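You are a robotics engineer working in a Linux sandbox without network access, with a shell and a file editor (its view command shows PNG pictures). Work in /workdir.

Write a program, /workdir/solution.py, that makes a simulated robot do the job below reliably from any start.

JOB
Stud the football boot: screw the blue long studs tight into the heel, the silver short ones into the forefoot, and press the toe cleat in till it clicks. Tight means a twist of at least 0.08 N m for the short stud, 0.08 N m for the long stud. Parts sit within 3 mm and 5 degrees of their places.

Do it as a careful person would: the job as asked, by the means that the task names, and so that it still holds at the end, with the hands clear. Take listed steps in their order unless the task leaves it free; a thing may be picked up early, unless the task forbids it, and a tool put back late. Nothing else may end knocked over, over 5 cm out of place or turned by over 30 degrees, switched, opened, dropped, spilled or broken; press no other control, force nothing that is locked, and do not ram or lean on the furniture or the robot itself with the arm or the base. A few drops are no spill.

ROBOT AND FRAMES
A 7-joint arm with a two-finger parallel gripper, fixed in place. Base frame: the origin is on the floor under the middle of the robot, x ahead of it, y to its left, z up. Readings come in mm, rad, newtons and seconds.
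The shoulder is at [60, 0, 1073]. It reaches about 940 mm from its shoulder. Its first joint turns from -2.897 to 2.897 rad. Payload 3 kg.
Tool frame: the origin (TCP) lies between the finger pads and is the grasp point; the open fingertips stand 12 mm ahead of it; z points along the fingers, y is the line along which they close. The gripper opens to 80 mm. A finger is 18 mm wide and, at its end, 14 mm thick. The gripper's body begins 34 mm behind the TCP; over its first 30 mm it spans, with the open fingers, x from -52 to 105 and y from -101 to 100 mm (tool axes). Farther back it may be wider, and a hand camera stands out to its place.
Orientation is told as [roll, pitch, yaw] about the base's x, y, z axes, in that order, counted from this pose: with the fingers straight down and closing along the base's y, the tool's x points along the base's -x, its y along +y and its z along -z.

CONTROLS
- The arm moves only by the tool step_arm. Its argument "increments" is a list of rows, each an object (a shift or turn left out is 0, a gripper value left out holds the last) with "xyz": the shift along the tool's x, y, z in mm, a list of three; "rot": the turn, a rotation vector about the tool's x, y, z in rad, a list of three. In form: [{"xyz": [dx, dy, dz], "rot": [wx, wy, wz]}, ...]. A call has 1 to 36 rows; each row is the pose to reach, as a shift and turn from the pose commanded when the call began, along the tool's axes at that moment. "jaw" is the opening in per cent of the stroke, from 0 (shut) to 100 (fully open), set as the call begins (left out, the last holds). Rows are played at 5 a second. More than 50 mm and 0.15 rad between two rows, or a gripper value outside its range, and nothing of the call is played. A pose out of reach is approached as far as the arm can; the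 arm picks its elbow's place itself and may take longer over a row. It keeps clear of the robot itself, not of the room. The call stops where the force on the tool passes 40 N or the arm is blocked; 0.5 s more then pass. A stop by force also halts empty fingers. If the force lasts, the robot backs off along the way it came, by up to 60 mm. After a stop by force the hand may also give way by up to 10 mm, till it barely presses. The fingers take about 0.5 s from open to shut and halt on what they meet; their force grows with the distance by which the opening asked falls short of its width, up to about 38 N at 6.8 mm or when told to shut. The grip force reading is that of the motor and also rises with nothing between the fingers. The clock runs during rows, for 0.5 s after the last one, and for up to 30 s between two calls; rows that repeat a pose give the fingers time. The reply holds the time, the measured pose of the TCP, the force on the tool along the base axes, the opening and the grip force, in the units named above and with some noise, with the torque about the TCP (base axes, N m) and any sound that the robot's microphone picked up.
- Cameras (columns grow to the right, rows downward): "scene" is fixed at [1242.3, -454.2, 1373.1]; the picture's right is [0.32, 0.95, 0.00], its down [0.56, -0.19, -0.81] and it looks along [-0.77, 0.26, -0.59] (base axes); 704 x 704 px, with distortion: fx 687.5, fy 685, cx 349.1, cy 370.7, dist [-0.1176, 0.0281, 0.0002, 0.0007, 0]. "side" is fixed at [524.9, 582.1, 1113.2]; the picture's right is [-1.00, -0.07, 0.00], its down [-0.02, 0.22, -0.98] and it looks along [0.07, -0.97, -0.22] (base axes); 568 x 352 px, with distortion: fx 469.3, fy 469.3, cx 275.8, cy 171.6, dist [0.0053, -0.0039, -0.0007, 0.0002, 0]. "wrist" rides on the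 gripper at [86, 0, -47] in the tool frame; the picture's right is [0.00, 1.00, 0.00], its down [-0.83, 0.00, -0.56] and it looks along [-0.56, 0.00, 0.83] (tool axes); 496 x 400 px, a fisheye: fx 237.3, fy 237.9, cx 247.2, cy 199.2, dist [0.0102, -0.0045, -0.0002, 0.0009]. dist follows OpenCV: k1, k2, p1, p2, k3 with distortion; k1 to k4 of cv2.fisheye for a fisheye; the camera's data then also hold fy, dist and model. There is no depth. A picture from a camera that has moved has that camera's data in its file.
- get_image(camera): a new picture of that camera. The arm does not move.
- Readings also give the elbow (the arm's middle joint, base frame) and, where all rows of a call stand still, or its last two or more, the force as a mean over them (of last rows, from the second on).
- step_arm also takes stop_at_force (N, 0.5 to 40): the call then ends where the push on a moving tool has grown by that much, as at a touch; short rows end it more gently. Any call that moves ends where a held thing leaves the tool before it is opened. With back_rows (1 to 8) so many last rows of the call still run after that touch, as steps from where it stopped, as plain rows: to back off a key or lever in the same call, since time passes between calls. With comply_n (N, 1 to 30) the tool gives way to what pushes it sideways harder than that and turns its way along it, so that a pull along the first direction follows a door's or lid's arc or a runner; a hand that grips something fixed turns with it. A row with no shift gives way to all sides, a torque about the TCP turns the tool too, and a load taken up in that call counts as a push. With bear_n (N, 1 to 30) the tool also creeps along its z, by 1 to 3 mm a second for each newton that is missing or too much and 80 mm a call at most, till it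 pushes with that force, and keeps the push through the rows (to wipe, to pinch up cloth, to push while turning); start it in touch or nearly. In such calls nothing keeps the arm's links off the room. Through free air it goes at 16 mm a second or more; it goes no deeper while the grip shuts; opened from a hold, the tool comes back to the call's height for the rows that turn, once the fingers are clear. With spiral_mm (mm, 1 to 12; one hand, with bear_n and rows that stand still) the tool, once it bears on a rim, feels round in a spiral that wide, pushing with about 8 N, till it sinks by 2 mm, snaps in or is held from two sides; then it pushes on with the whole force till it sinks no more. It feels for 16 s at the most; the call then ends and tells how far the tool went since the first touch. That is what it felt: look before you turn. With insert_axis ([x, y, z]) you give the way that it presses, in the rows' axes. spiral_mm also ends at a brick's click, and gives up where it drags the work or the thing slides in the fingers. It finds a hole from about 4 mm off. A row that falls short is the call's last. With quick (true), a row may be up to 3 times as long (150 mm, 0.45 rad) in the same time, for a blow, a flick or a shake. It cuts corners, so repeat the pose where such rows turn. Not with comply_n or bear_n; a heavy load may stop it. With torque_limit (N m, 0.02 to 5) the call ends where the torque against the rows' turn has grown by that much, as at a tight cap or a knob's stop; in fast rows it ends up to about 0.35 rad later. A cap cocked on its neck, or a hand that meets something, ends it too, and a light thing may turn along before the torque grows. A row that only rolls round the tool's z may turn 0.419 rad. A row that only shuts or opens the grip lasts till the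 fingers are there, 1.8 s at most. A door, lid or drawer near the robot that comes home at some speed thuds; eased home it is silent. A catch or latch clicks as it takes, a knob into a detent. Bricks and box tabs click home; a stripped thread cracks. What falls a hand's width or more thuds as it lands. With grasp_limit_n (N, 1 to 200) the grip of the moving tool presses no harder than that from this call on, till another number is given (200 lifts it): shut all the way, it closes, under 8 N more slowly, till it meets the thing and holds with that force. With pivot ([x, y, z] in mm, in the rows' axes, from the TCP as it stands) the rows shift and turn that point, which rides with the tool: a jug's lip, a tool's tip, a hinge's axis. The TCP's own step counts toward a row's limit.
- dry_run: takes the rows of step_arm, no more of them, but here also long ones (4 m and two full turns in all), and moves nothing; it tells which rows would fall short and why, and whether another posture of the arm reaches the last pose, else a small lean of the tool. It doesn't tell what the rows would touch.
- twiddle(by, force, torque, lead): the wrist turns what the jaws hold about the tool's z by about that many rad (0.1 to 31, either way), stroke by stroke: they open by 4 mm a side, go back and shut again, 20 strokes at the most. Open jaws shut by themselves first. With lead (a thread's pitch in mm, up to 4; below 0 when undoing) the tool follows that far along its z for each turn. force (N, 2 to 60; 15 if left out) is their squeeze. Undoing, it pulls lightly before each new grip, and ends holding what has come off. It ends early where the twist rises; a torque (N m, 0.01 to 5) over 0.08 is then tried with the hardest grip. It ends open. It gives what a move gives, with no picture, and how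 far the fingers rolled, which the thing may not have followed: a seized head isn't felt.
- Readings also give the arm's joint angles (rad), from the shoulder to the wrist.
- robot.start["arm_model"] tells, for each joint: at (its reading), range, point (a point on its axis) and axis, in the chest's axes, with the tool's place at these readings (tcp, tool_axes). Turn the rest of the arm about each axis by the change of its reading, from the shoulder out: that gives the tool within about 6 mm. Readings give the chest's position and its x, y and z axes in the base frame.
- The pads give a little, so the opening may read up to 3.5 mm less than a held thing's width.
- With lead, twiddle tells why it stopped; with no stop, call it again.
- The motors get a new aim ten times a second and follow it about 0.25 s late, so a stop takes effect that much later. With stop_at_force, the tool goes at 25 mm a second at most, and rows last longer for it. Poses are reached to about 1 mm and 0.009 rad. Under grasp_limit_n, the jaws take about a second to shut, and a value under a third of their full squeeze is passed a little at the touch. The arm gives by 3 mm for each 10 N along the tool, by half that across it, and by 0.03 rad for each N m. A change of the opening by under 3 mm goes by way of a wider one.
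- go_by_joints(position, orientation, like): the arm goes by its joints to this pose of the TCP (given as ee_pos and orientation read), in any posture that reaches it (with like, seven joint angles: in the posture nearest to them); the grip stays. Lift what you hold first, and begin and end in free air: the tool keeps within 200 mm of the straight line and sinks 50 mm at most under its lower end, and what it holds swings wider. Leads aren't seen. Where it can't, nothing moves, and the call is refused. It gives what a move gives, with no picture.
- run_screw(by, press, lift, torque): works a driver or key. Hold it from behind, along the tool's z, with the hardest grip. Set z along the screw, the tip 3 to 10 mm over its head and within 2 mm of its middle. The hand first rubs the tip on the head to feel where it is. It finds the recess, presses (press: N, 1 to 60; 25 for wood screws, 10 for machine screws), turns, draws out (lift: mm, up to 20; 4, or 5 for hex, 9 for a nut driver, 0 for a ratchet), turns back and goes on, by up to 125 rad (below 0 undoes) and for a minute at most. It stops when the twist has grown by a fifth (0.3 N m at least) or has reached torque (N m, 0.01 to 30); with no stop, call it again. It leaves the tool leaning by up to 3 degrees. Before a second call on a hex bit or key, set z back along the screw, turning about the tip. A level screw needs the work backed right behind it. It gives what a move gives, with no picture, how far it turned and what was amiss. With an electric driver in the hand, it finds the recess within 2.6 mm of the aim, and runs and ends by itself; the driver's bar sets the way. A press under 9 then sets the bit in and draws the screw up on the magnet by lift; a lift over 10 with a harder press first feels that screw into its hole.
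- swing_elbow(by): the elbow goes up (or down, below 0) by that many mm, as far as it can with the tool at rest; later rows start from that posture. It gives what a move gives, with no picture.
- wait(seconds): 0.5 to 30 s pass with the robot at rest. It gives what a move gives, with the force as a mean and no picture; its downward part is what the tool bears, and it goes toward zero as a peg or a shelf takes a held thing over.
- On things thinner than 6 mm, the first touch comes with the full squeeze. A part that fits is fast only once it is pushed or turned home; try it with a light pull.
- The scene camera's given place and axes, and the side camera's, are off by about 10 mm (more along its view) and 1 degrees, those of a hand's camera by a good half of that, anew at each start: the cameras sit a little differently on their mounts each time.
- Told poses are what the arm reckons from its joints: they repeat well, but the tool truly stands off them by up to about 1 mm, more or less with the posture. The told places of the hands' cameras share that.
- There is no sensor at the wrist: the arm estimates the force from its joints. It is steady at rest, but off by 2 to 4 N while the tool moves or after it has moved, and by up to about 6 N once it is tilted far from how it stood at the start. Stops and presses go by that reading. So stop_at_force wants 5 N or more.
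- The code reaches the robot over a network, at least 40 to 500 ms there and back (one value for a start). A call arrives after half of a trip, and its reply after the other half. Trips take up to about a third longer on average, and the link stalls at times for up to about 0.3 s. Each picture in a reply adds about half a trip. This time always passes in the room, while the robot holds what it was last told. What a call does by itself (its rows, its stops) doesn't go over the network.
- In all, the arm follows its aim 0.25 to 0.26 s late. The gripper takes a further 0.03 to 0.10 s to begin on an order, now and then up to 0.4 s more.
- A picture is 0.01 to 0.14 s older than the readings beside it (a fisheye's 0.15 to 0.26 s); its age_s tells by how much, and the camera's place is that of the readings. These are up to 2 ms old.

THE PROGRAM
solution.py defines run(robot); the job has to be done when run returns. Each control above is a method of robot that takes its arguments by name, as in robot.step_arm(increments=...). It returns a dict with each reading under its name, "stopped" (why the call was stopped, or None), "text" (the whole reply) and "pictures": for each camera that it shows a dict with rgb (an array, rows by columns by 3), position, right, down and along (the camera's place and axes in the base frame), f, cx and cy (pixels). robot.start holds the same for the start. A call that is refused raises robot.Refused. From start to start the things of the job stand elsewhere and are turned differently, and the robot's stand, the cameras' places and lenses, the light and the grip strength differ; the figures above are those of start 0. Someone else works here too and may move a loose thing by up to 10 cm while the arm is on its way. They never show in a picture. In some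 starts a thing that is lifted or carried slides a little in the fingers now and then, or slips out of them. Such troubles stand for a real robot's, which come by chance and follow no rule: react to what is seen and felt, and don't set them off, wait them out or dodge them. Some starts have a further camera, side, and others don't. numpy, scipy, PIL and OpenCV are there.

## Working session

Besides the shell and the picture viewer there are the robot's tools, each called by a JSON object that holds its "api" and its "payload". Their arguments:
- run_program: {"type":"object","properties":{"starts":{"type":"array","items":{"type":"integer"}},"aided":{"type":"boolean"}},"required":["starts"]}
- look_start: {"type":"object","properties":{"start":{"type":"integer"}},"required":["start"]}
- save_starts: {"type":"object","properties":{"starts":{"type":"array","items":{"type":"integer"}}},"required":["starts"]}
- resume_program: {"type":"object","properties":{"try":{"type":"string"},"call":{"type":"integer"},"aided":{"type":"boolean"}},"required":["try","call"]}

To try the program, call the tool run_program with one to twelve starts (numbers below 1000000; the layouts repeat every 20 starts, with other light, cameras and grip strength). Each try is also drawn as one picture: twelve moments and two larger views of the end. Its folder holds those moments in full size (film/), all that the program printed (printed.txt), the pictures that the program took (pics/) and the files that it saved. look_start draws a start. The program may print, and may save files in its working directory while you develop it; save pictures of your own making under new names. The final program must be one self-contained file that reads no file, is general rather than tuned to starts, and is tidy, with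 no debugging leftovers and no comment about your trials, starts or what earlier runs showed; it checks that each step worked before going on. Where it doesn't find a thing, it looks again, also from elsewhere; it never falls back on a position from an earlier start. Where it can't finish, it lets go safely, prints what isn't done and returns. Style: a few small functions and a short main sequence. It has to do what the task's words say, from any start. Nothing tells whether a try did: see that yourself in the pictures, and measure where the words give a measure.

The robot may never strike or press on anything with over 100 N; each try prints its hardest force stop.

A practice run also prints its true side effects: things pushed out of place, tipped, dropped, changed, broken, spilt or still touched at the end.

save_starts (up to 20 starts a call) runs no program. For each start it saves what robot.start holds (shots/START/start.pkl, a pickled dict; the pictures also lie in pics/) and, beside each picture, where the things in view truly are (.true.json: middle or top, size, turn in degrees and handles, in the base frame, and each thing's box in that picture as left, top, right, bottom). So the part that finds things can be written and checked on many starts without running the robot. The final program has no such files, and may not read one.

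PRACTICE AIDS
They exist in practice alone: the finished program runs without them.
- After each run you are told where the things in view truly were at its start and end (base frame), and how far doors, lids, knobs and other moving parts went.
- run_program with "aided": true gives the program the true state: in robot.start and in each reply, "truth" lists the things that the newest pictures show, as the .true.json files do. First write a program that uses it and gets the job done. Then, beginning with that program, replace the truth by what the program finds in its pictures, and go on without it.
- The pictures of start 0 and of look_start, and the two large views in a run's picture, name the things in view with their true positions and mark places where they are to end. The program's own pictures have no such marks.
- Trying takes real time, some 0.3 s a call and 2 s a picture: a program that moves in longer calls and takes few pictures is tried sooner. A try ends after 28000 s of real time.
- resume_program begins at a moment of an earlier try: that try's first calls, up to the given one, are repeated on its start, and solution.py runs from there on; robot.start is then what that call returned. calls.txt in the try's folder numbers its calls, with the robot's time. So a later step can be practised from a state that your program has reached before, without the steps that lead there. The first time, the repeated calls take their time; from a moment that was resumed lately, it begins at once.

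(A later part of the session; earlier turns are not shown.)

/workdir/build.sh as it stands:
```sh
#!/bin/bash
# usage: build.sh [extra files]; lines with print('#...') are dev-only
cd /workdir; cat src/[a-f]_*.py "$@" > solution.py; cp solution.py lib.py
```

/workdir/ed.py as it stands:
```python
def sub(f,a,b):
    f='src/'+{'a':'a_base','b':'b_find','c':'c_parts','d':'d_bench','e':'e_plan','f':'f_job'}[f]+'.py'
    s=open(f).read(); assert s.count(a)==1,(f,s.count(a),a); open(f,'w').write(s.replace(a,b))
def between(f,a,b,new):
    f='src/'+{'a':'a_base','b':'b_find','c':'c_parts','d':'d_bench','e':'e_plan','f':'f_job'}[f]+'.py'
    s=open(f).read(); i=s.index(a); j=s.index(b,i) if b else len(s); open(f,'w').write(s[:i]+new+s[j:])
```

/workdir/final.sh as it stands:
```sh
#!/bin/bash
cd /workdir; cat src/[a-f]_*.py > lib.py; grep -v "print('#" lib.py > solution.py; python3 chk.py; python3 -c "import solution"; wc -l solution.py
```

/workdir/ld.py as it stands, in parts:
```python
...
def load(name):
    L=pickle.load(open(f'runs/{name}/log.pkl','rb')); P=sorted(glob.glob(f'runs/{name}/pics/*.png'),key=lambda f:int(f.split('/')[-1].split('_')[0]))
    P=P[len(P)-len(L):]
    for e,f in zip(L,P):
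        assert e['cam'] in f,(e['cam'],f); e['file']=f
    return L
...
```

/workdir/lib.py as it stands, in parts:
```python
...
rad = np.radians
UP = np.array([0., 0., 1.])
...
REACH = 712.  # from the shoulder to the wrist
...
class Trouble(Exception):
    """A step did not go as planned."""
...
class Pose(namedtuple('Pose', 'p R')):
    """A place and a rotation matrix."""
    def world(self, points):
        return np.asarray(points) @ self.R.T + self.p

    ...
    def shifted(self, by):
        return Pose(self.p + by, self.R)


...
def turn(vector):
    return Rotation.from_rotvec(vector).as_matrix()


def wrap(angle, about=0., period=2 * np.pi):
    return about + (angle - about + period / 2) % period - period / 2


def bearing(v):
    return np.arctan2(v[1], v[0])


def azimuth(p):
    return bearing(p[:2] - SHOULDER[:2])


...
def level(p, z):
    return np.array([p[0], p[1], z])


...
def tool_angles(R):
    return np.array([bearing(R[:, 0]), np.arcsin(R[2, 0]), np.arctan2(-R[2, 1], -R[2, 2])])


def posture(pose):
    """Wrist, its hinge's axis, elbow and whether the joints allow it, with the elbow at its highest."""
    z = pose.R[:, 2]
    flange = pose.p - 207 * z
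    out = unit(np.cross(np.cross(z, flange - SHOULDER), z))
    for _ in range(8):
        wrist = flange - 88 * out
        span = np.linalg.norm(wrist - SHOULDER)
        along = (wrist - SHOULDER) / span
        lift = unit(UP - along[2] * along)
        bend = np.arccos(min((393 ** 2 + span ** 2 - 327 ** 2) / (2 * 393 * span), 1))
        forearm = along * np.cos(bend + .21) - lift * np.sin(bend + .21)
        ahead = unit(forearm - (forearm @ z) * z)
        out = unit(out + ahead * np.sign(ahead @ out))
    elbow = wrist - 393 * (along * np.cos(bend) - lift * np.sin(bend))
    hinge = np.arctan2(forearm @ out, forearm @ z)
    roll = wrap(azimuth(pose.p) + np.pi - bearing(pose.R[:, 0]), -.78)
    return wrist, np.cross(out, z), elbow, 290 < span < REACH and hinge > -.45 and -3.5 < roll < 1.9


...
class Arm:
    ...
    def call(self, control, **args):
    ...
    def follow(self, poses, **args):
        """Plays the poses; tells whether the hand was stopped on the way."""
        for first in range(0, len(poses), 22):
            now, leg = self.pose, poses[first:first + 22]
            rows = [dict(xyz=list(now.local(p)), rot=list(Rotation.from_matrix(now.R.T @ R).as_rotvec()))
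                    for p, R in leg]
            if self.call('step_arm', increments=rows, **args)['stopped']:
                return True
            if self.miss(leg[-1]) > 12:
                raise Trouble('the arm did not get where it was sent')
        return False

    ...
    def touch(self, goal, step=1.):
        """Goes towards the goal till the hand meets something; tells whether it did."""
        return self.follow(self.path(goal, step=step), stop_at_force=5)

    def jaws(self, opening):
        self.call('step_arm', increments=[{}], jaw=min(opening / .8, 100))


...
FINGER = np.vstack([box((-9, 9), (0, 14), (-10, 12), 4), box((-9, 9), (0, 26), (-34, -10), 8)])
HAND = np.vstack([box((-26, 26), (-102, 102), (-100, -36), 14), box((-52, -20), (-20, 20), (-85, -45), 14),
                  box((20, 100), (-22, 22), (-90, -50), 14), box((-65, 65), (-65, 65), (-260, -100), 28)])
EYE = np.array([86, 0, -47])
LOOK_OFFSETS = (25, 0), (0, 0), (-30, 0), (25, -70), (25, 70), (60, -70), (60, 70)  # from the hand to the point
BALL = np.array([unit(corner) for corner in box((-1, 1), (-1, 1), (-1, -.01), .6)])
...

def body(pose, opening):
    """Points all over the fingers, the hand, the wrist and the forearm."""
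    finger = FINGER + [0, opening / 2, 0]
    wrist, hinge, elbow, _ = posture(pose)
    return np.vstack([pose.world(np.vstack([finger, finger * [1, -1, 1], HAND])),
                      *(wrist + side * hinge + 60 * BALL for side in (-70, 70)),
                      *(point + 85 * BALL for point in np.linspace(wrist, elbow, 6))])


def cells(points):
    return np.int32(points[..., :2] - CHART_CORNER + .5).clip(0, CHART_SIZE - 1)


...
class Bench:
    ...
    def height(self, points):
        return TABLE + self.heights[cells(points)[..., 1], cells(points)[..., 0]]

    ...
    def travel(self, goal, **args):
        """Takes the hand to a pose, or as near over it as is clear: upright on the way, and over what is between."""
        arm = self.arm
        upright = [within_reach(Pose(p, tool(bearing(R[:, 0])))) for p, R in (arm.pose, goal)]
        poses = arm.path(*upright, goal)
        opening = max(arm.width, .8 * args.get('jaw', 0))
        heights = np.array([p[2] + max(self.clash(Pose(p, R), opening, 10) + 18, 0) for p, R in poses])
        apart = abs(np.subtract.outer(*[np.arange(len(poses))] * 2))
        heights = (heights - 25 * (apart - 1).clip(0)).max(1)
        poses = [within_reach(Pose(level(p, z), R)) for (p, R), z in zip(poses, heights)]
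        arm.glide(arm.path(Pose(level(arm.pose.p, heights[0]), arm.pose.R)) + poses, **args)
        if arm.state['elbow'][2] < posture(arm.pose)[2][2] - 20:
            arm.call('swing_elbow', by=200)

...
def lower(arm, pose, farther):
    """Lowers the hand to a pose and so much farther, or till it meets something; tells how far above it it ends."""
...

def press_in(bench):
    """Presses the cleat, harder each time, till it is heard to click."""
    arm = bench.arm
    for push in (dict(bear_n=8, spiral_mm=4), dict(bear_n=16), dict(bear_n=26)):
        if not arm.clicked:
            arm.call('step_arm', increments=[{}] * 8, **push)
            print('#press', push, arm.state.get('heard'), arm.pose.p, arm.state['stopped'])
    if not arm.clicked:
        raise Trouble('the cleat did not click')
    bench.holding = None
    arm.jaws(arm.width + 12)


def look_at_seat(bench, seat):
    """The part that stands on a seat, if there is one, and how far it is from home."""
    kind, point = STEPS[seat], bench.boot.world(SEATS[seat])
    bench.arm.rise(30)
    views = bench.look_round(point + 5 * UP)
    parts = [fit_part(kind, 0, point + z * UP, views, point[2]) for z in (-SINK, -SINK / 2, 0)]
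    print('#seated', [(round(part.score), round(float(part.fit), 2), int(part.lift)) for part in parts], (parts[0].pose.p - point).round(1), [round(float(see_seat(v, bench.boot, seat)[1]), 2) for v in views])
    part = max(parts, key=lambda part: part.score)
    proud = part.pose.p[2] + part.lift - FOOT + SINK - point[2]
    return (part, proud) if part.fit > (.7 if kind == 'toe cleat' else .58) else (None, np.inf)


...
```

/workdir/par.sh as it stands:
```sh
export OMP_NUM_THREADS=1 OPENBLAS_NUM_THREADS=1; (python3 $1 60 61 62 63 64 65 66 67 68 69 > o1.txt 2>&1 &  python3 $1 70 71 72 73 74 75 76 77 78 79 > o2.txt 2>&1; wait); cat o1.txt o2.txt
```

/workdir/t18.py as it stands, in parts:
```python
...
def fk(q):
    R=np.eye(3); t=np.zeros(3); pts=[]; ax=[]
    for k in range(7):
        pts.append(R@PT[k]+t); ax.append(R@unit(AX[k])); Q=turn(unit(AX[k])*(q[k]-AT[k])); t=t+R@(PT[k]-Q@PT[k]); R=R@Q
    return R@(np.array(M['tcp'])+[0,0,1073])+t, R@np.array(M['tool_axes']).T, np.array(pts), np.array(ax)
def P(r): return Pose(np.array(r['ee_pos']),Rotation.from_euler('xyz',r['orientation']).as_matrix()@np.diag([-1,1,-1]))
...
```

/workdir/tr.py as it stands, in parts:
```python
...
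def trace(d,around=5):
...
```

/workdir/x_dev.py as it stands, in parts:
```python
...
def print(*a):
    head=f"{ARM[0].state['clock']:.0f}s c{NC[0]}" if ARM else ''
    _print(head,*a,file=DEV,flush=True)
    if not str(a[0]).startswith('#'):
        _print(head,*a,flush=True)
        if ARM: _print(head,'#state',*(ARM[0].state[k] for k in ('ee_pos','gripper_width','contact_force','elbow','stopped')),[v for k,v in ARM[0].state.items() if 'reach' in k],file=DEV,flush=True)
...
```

```bash
cd /workdir && grep -n "posture(" src/*.py | cut -c1-170; python3 - <<'E'
from ed import *
sub('a','''"""Wrist, its hinge's axis, elbow and whether the joints allow it, with the elbow at its highest."""''',
 '''"""Wrist, roll, elbow and whether the joints allow it, with the elbow at its highest."""''')
sub('a','''    roll = wrap(azimuth(pose.p) + np.pi - bearing(pose.R[:, 0]), -.78)
    return wrist, np.cross(out, z), elbow, 290 < span < REACH and hinge > -.45 and -3.5 < roll < 1.9''',
'''    spin = wrap(azimuth(pose.p) + np.pi - bearing(pose.R[:, 0]), -.78)
    return wrist, bearing(out @ pose.R), elbow, 290 < span < REACH and hinge > -.45 and -3.5 < spin < 1.9''')
sub('a','''            if self.call('step_arm', increments=rows, **args)['stopped']:
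                return True
''','''            stopped = self.call('step_arm', increments=rows, **args)['stopped'] or ''
            if 'blocked' in stopped:
                raise Trouble('the arm met something')
            if stopped:
                return True
''')
sub('d','''EYE = np.array''','''# The wrist's joint, which stands out to one side, at a roll of zero.
KNUCKLE = np.array([[56 * np.cos(a) - 88, y, 56 * np.sin(a) - 207]
                    for a, y in product(rad(range(0, 360, 20)), range(-125, 56, 15))])
EYE = np.array''')
between('d','def body(','def cells(','''def knuckle(pose, roll):
    return pose.world(KNUCKLE @ turn(roll * UP).T)


def body(pose, opening):
    """Points all over the fingers, the hand, the forearm, and the wrist wherever the elbow's drift may take it."""
    finger = FINGER + [0, opening / 2, 0]
    wrist, roll, elbow, _ = posture(pose)
    return np.vstack([pose.world(np.vstack([finger, finger * [1, -1, 1], HAND])),
                      *(knuckle(pose, roll + drift) for drift in (-.5, 0, .5)),
                      *(point + 85 * BALL for point in np.linspace(wrist, elbow, 6))])


''')
sub('d','''        if arm.state['elbow'][2] < posture(arm.pose)[2][2] - 20:
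            arm.call('swing_elbow', by=200)''','''        if abs(wrap(arm.roll - posture(arm.pose)[1])) > .5:
            arm.call('swing_elbow', by=200)''')
between('f','def press_in(','def look_at_seat','''def press_in(bench):
    """Presses the cleat, harder each time and easing off again, till it is heard to click."""
    arm = bench.arm
    if not arm.clicked:
        arm.call('step_arm', increments=[{}] * 8, bear_n=8, spiral_mm=4)
    for pushes in ((16, 5), (26, 5)):
        for push in () if arm.clicked else pushes:
            arm.call('step_arm', increments=[{}] * 8, bear_n=push)
            print('#press', push, arm.state.get('heard'), arm.pose.p, arm.state['stopped'])
    if not arm.clicked:
        raise Trouble('the cleat did not click')
    bench.holding = None
    arm.jaws(arm.width + 12)


''')
E
cat src/[a-f]_*.py > lib.py; cat > t22.py <<'E'
from t18 import *
out=[]
for d in sorted(glob.glob('runs/037_*')):
    T=pickle.load(open(d+'/trace.pkl','rb'))
    for i,(n,c,a,r,st) in enumerate(T):
        pose=P(r); p,R,pts,ax=fk(r['joint angles']); roll=np.pi-r['joint angles'][6]
        w=pose.world(turn(roll*UP)@[-88,0,-207]); e=pose.world(turn(roll*UP)@[-88,-130,-207])
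        w0,r0,el,_=posture(pose)
        out.append((np.linalg.norm(w-pts[5]),np.linalg.norm(e-pts[5]-130*ax[5]),abs(wrap(roll-r0)),el[2]-r['elbow'][2],pose.p[2],'travel' in st))
out=np.array(out); print(np.percentile(out[:,:2],[50,100],axis=0))
t=out[out[:,5]>0]; print(len(t),'roll>.5',(t[:,2]>.5).sum(),'drop>20',(t[:,3]>20).sum(),'drop only',((t[:,3]>20)&(t[:,2]<=.5)).sum(), np.sort(t[(t[:,3]>20)&(t[:,2]<=.5)][:,3]))
E
python3 t22.py;  time bash par.sh t7.py | grep -v '^#' > t7_after.txt; diff <(sed 's/ [0-9]*$//' t7_before.txt) <(sed 's/ [0-9]*$//' t7_after.txt) | cut -c1-330
```

```text
src/a_base.py:114:def posture(pose):
src/a_base.py:136:    while (excess := np.linalg.norm(posture(pose)[0] - SHOULDER) - REACH) > 0:
src/a_base.py:281:        if self.pose.R[2, 2] > -.95 or self.state['elbow'][2] < posture(self.pose)[2][2] - 50:
src/d_bench.py:21:    wrist, hinge, elbow, _ = posture(pose)
src/d_bench.py:127:        return posture(pose)[3] and self.clash(pose, opening, margin) < 0
src/d_bench.py:140:        if arm.state['elbow'][2] < posture(arm.pose)[2][2] - 20:
src/f_job.py:127:        if posture(pose.shifted(20 * UP))[3]:
[[1. 1.]
 [2. 2.]]
761 roll>.5 33 drop>20 67 drop only 48 [20. 20. 20. 21. 21. 21. 22. 22. 22. 22. 22. 22. 23. 23. 24. 24. 24. 24. 24. 25. 25. 25. 25. 25. 26. 26. 26. 26. 27. 28. 28. 29. 29. 30. 30. 31. 32. 33. 34. 35. 35. 36. 37. 38. 40. 45. 49. 52.]
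5c5
< 64  |l107 [0>0]107 d38 [-26>40]40 d0 [-10>30]0 d15 |l107 [-26>40]40 d18 [-10>30]0 d0 |s0 |s0 |s0 |s122 [-20>12]90 d19 [-32>52]0 d0 |t0 [-0>0]0 d33
---
> 64  |l107 [0>0]107 d38 [-26>40]40 d0 [-10>30]0 d15 |l107 [-26>40]40 d31 [-10>30]0 d0 |s0 |s0 |s0 |s122 [-20>12]90 d19 [-32>52]0 d0 |t0 [-0>0]0 d33
8c8
< 67  |l0 |l107 [0>0]107 d32 [-26>40]40 d21 [0>40]0 d0 |s0 |s0 |s0 m2.2 |s180 [-20>38]122 d24 [-26>52]40 d30 [-10>30]0 d0 |t0 [0>0]0 d22
---
> 67  |l0 |l107 [0>0]107 d155 [-26>40]40 d0 [-10>30]0 d0 |s0 |s0 |s0 m2.2 |s180 [-20>38]122 d24 [-10>22]90 d190 [-32>52]0 d15 |t0 [0>0]0 d22
14c14
< 73  |l0 |l107 [36>-30]40 d69 [10>-30]0 d34 |s0 |s0 |s0 |s122 [-26>52]40 d65 [-10>30]0 d0 |t180 [-0>0]180 d86 [0>0]180 d0 [-32>52]90 d60 [52>-32]0 d0
---
> 73  |l0 |l107 [36>-30]40 d69 [10>-30]0 d34 |s0 |s0 |s0 |s122 [-26>52]40 d161 [-10>30]0 d0 |t180 [-0>0]180 d86 [0>0]180 d0 [-32>52]90 d60 [52>-32]0 d0
16c16
< 75  |l0 m2.2 |l107 [-26>40]40 d29 [-10>30]0 d0 |s0 |s0 |s0 |s0 [10>10]0 d100 |t90 [0>0]90 d59 [-32>52]0 d62
---
> 75  |l0 m2.2 |l107 [-26>40]40 d29 [0>40]0 d15 |s0 |s0 |s0 |s0 [10>10]0 d100 |t90 [0>0]90 d93 [-32>52]0 d30
20c20
< 79  |l0 |l107 m2.2 [-20>46]40 d170 [-10>30]0 d0 |s0 [-0>0]0 d86 |s0 |s0 |s0 |t180 [-0>0]180 d65 [-32>52]90 d216 [-32>52]0 d0
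---
> 79  |l0 |l107 m2.2 [-20>46]40 d170 [-10>30]0 d0 |s0 [-0>0]0 d86 |s0 |s0 |s0 |t180 [-0>0]180 d86 [-32>52]90 d221 [-32>52]0 d0
real	3m59.476s
user	7m11.434s
sys	0m3.156s
```

```bash
cd /workdir && cat runs/037_start165/printed.txt; cat > t23.py <<'E'
from t18 import *
import sys
T=pickle.load(open(f'runs/{sys.argv[1]}/trace.pkl','rb'))
for n,c,a,r,st in T:
    if int(sys.argv[2])<=n<=int(sys.argv[3]):
        p=P(r); print(n,c[:5],len(a.get('increments',[])),st[-4:-1],p.p,np.degrees(tool_angles(p.R)),'F',np.array(r['contact_force']),'w',r['gripper_width'],'q',np.degrees(r['joint angles']),(r['stopped'] or '')[:60],r.get('heard') or '',[v for k,v in r.items() if 'reach' in k and v] or '')
E
grep -n "Setback" -B6 -A3 runs/037_start165/dev.txt | grep -Ev '#(hue|spots|oblong|block|fit)' | cut -c1-200
```

```text
1722s c435 Setback: something lies where the short stud was to be put down.
1724s c437 Setback: the hand met something or lost what it held.
2148s c559 The boot is studded.
2150s c560 real 2601 cpu 264 MB 206
200-1685s c419 #seen [('short stud', 90, [452.4, 240.4, 728.0])]
201-1685s c419 #grip 1.64 margin 3.5 angles [-87. -32.  -0.] in hand [-0. -0.  9.] open 28.5 release 52
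202-1704s c424 #lowered True [ 0.3  0.2 -0.8]
203-1706s c426 #width 17.8 expected 18.5 force 21.9
204:1722s c435 Setback: something lies where the short stud was to be put down.
205-1722s c435 #state [456.9, 233.8, 746.2] 15.2 [1.5, -0.1, 0.2] [287.1, 170.0, 1235.0] stopped in row 3: the force on the tool changed by as much as was asked; the commanded pose now lies on the row
206-1724s c437 #stopped stopped in row 2: the held thing left the tool; the commanded pose is now the me [455.6, 235.6, 771.6] 0.0
207:1724s c437 Setback: the hand met something or lost what it held.
208-1724s c437 #state [455.6, 235.6, 771.6] 0.0 [-0.5, 0.5, -1.3] [276.9, 164.0, 1254.1] stopped in row 2: the held thing left the tool; the commanded pose is now the measured one []
210-1754s c455 #survey s0.38@446,235 s0.35@433,387 s0.33@282,504^ s0.27@439,377 s0.23@282,236 s0.21@226,294
```

```bash
cd /workdir && python3 t23.py 037_start165 420 440; sed -n 210,225p runs/037_start165/dev.txt | cut -c1-200
```

```text
420 step_ 21 ['approach', 'travel', 'glide'] [453. 236. 753.] [-87. -31.   0.] F [-0.  2. -0.] w 28.1 q [-33.  46.  46. 147. -13.  -2. -77.]   
421 swing 0 ['take', 'take', 'approach'] [453. 236. 753.] [-87. -32.  -0.] F [-0.  1. -1.] w 28.1 q [  16.   28.   12.  138.   86.   24. -149.]   ['row 1']
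422 step_ 1 ['settle', 'move', 'glide'] [452. 235. 752.] [-87. -32.   0.] F [ 1.  2. -2.] w 28.1 q [  16.   28.   12.  138.   87.   23. -151.]   
423 step_ 3 ['take', 'lower', 'touch'] [453. 235. 743.] [-87. -32.  -0.] F [0. 1. 0.] w 28.1 q [  16.   29.   12.  137.   87.   24. -151.]   
424 step_ 11 ['take', 'lower', 'touch'] [453. 236. 735.] [-87. -32.  -0.] F [-1.  0.  0.] w 28.1 q [  16.   31.   12.  136.   88.   23. -153.] stopped in row 11: the force on the tool changed by as much   
425 step_ 1 ['rise', 'move', 'glide'] [453. 236. 736.] [-87. -32.  -0.] F [-0. -1. -1.] w 28.1 q [  16.   31.   12.  136.   88.   23. -152.]   
426 step_ 1 ['fetch', 'take', 'take'] [453. 236. 736.] [-87. -32.   0.] F [ 0. -1. -2.] w 17.8 q [  16.   31.   12.  136.   89.   23. -154.]   
427 step_ 1 ['rise', 'move', 'glide'] [453. 236. 760.] [-87. -32.  -0.] F [-0.  0. -2.] w 17.8 q [  16.   26.   12.  138.   85.   24. -148.]   
429 step_ 22 ['approach', 'travel', 'glide'] [456. 234. 754.] [159.  -0.  -0.] F [-1.  0. -2.] w 17.8 q [ 75.  34. -36. 138.  57.  23.  11.]   
430 step_ 8 ['approach', 'travel', 'glide'] [457. 233. 752.] [151.  52.   0.] F [-1. -0. -2.] w 17.8 q [ 44.  46. -28. 112.  54.  83.   9.]   
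431 step_ 1 ['settle', 'move', 'glide'] [456. 234. 752.] [152.  52.  -0.] F [ 0.  1. -2.] w 17.8 q [ 45.  46. -28. 113.  54.  82.   9.]   
432 step_ 1 ['settle', 'move', 'glide'] [457. 233. 752.] [151.  52.   0.] F [-0.  1. -1.] w 17.8 q [ 44.  46. -28. 112.  54.  83.   9.]   
433 step_ 3 ['set_down', 'lower', 'touch'] [457. 234. 746.] [151.  52.   0.] F [1. 1. 0.] w 15.2 q [ 45.  47. -29. 112.  55.  83.   9.] stopped in row 3: the force on the tool changed by as much a  
434 step_ 15 ['set_down', 'lower', 'touch'] [457. 234. 746.] [151.  52.   0.] F [2. 1. 1.] w 15.2 q [ 45.  47. -29. 112.  55.  83.   9.] stopped in row 3: the force on the tool changed by as much a  
435 step_ 15 ['set_down', 'lower', 'touch'] [457. 234. 746.] [151.  52.   0.] F [ 2. -0.  0.] w 15.2 q [ 45.  47. -29. 112.  54.  83.   9.] stopped in row 3: the force on the tool changed by as much a  
436 step_ 1 ['<lambda>', 'recover', 'let_go'] [456. 234. 771.] [151.  52.   0.] F [ 1.  2. -2.] w 15.2 q [ 46.  43. -30. 114.  53.  84.  10.]   
437 step_ 22 ['approach', 'travel', 'glide'] [456. 236. 772.] [151.  52.  -0.] F [-0.  0. -1.] w 0.0 q [ 46.  43. -29. 114.  53.  84.  10.] stopped in row 2: the held thing left the tool; the commande  
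438 step_ 1 ['<lambda>', 'recover', 'let_go'] [456. 234. 771.] [151.  52.  -0.] F [ 0. -0. -2.] w 25.2 q [ 45.  43. -29. 114.  53.  84.  10.]   
439 step_ 2 ['rise', 'move', 'glide'] [456. 233. 800.] [151.  52.  -0.] F [-0.  0. -2.] w 25.2 q [ 46.  39. -30. 115.  51.  85.  12.]   
440 step_ 8 ['rise', 'move', 'glide'] [ 457.  233. 1036.] [151.  52.   0.] F [ 1.  1. -2.] w 25.2 q [ 50.  11. -36. 115.  38. 100.  31.]   
1754s c455 #survey s0.38@446,235 s0.35@433,387 s0.33@282,504^ s0.27@439,377 s0.23@282,236 s0.21@226,294
1754s c455 #views [(1.3, 66, 360, 928), (1.3, -94, 200, 928), (1.3, 166, 100, 928)]
1774s c462 #fit 0.18 [('t', 0, -9, 0.44, -2), ('t', 90, -51, 0.38, 2)]
1774s c462 #seen []
1774s c462 #views [(1.3, 131, 100, 790), (1.3, -69, 260, 790), (1.3, 31, 360, 790)]
1792s c469 #block 0.55 [-0.3 -1.1  0. ]
1792s c469 #fit 0.64 [('s', 40, 222, 0.8, -1), ('s', 90, 27, 0.49, -1)]
1792s c469 #fit 0.22 [('t', 90, -58, 0.37, 1), ('t', 0, -137, 0.24, -2)]
1792s c469 #fit 0.19 [('t', 0, -130, 0.26, 2), ('t', 180, -140, 0.29, 2)]
1792s c469 #fit 0.18 [('t', 90, -80, 0.34, -1), ('t', 0, -94, 0.31, 1)]
1792s c469 #fit 0.18 [('t', 90, -141, 0.23, 1), ('s', 0, -176, 0.16, 0)]
1792s c469 #fit 0.18 [('t', 90, -169, 0.19, 1), ('s', 40, -180, 0.13, 1)]
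1792s c469 #seen [('short stud', 40, [446.4, 235.3, 728.8])]
1792s c469 #grip 1.17 margin 3.5 angles [-168.  -10.   -0.] in hand [-0.   0.   5.6] open 28.5 release 30
1819s c475 #lowered True [-0.5  0.4 -0.9]
1821s c477 #width 18.1 expected 18.5 force 21.1
```

```bash
cd /workdir && python3 - <<'E'
from ed import *
sub('d','''        if abs(wrap(arm.roll - posture(arm.pose)[1])) > .5:
''','''        _, roll, elbow, _ = posture(arm.pose)
        if arm.state['elbow'][2] < elbow[2] - 20 or abs(wrap(arm.roll - roll)) > .5:
''')
E
grep -n "lower(" src/*.py; sed -n '/^def lower/,/^def fetch/p' src/f_job.py; grep -n "def lower" src/*.py
```

```text
src/f_job.py:43:def lower(arm, pose, farther):
src/f_job.py:64:    high = lower(arm, pose, 3 * on_floor)
src/f_job.py:89:    if lower(arm, pose, 4) > 10:
src/f_job.py:150:    high = lower(arm, pose, 8)
src/f_job.py:241:        if lower(arm, pose.shifted(np.clip(proud - SINK, -4.5, 0) * UP), 0) > 2:
def lower(arm, pose, farther):
    """Lowers the hand to a pose and so much farther, or till it meets something; tells how far above it it ends."""
    arm.touch(Pose(level(pose.p, min(pose.p[2] + 7, arm.pose.p[2])), pose.R), 4)
    for _ in range(2):
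        if not arm.touch(pose.shifted(-farther * UP)) or arm.pose.p[2] < pose.p[2] + 1.5:
            break
    return arm.pose.p[2] - pose.p[2]


def approach(bench, pose, **args):
    """Brings the hand over a pose, a little above it."""
    bench.travel(pose.shifted(17 * UP), **args)
    bench.arm.settle(Pose(level(pose.p, bench.arm.pose.p[2]), pose.R))


def take(bench, part, grip):
    """Picks a part up; returns its pose in the hand."""
    arm, pose = bench.arm, grip.pose
    bench.failed.append(pose)
    approach(bench, pose, jaw=grip.opening / .8)
    on_floor = pose.world(FINGER)[:, 2].min() < part.floor + 1
    high = lower(arm, pose, 3 * on_floor)
    print('#lowered', bool(on_floor), (arm.pose.p - pose.p).round(1))
    if high > 2.2:
        raise Trouble(f'the fingers met something on their way to the {part.kind}')
    if on_floor:
        arm.rise(.7)
    elif arm.miss(pose) > .7:
        arm.move(pose)
    held = arm.pose.inside(part.pose)
    arm.jaws(0)
    print('#width', arm.width, 'expected', grip.width.round(1), 'force', arm.state['gripper_force'])
    if not 9 < arm.width < grip.width + 3:
        raise Trouble(f'the fingers missed the {part.kind}')
    bench.failed.pop()
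    bench.parts = [other for other in bench.parts if other is not part]
    bench.holding = part, grip
    bench.chart()
    arm.rise(25)
    return held


def set_down(bench, pose):
    """Puts the held part down and notes where it should be."""
    arm, (part, grip) = bench.arm, bench.holding
    approach(bench, pose)
    if lower(arm, pose, 4) > 10:
        bench.bare = bench.bare[gap(bench.bare, pose.p) > 35]
        raise Trouble(f'something lies where the {part.kind} was to be put down')
    print('#set down', (arm.pose.p - pose.p).round(1), arm.width)
    arm.rise(.4)
    arm.jaws(arm.width + 9)
    bench.holding = None
    bench.parts.append(part._replace(pose=pose.carrying(grip.pose.inside(part.pose)), tilt=0, floor=TABLE))
    bench.chart()
    arm.rise(30)


def fetch(bench, kind):
src/f_job.py:43:def lower(arm, pose, farther):
```

```bash
cd /workdir && python3 - <<'E'
from ed import *
sub('f','''def lower(arm, pose, farther):
    """Lowers the hand to a pose and so much farther, or till it meets something; tells how far above it it ends."""
    arm.touch(Pose(level(pose.p, min(pose.p[2] + 7, arm.pose.p[2])), pose.R), 4)
    for _ in range(2):
        if not arm.touch(pose.shifted(-farther * UP)) or arm.pose.p[2] < pose.p[2] + 1.5:
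            break
''','''def lower(bench, pose, farther):
    """Lowers the hand to a pose and so much farther, or till something is in the way; tells how far above it it ends."""
    arm, wrist = bench.arm, knuckle(pose, bench.arm.roll)
    print('#wrist', round((wrist[:, 2] - bench.height(wrist)).min()), round(np.degrees(wrap(arm.roll - posture(pose)[1]))))
    if (wrist[:, 2] > bench.height(wrist)).all():
        arm.touch(Pose(level(pose.p, min(pose.p[2] + 7, arm.pose.p[2])), pose.R), 4)
        for _ in range(2):
            if not arm.touch(pose.shifted(-farther * UP)) or arm.pose.p[2] < pose.p[2] + 1.5:
                break
''')
sub('f','or till something is in the way; tells how far above it it ends','if nothing is in the way; tells how far above it it ends')
sub('f','lower(arm, pose, 3 *','lower(bench, pose, 3 *')
sub('f','lower(arm, pose, 4)','lower(bench, pose, 4)')
sub('f','lower(arm, pose, 8)','lower(bench, pose, 8)')
sub('f','lower(arm, pose.shifted(np','lower(bench, pose.shifted(np')
sub('f',"the fingers met something on their way to the {part.kind}","the way down to the {part.kind} is not clear")
sub('f',"something lies where the {part.kind} was to be put down","the place where the {part.kind} was to be put down is not clear")
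E
./final.sh; awk 'length>120' solution.py; ./build.sh x_dev.py; cat src/[a-f]_*.py > lib.py
```

```text
unused ['_', 'run']
long lines []
1177 solution.py
```

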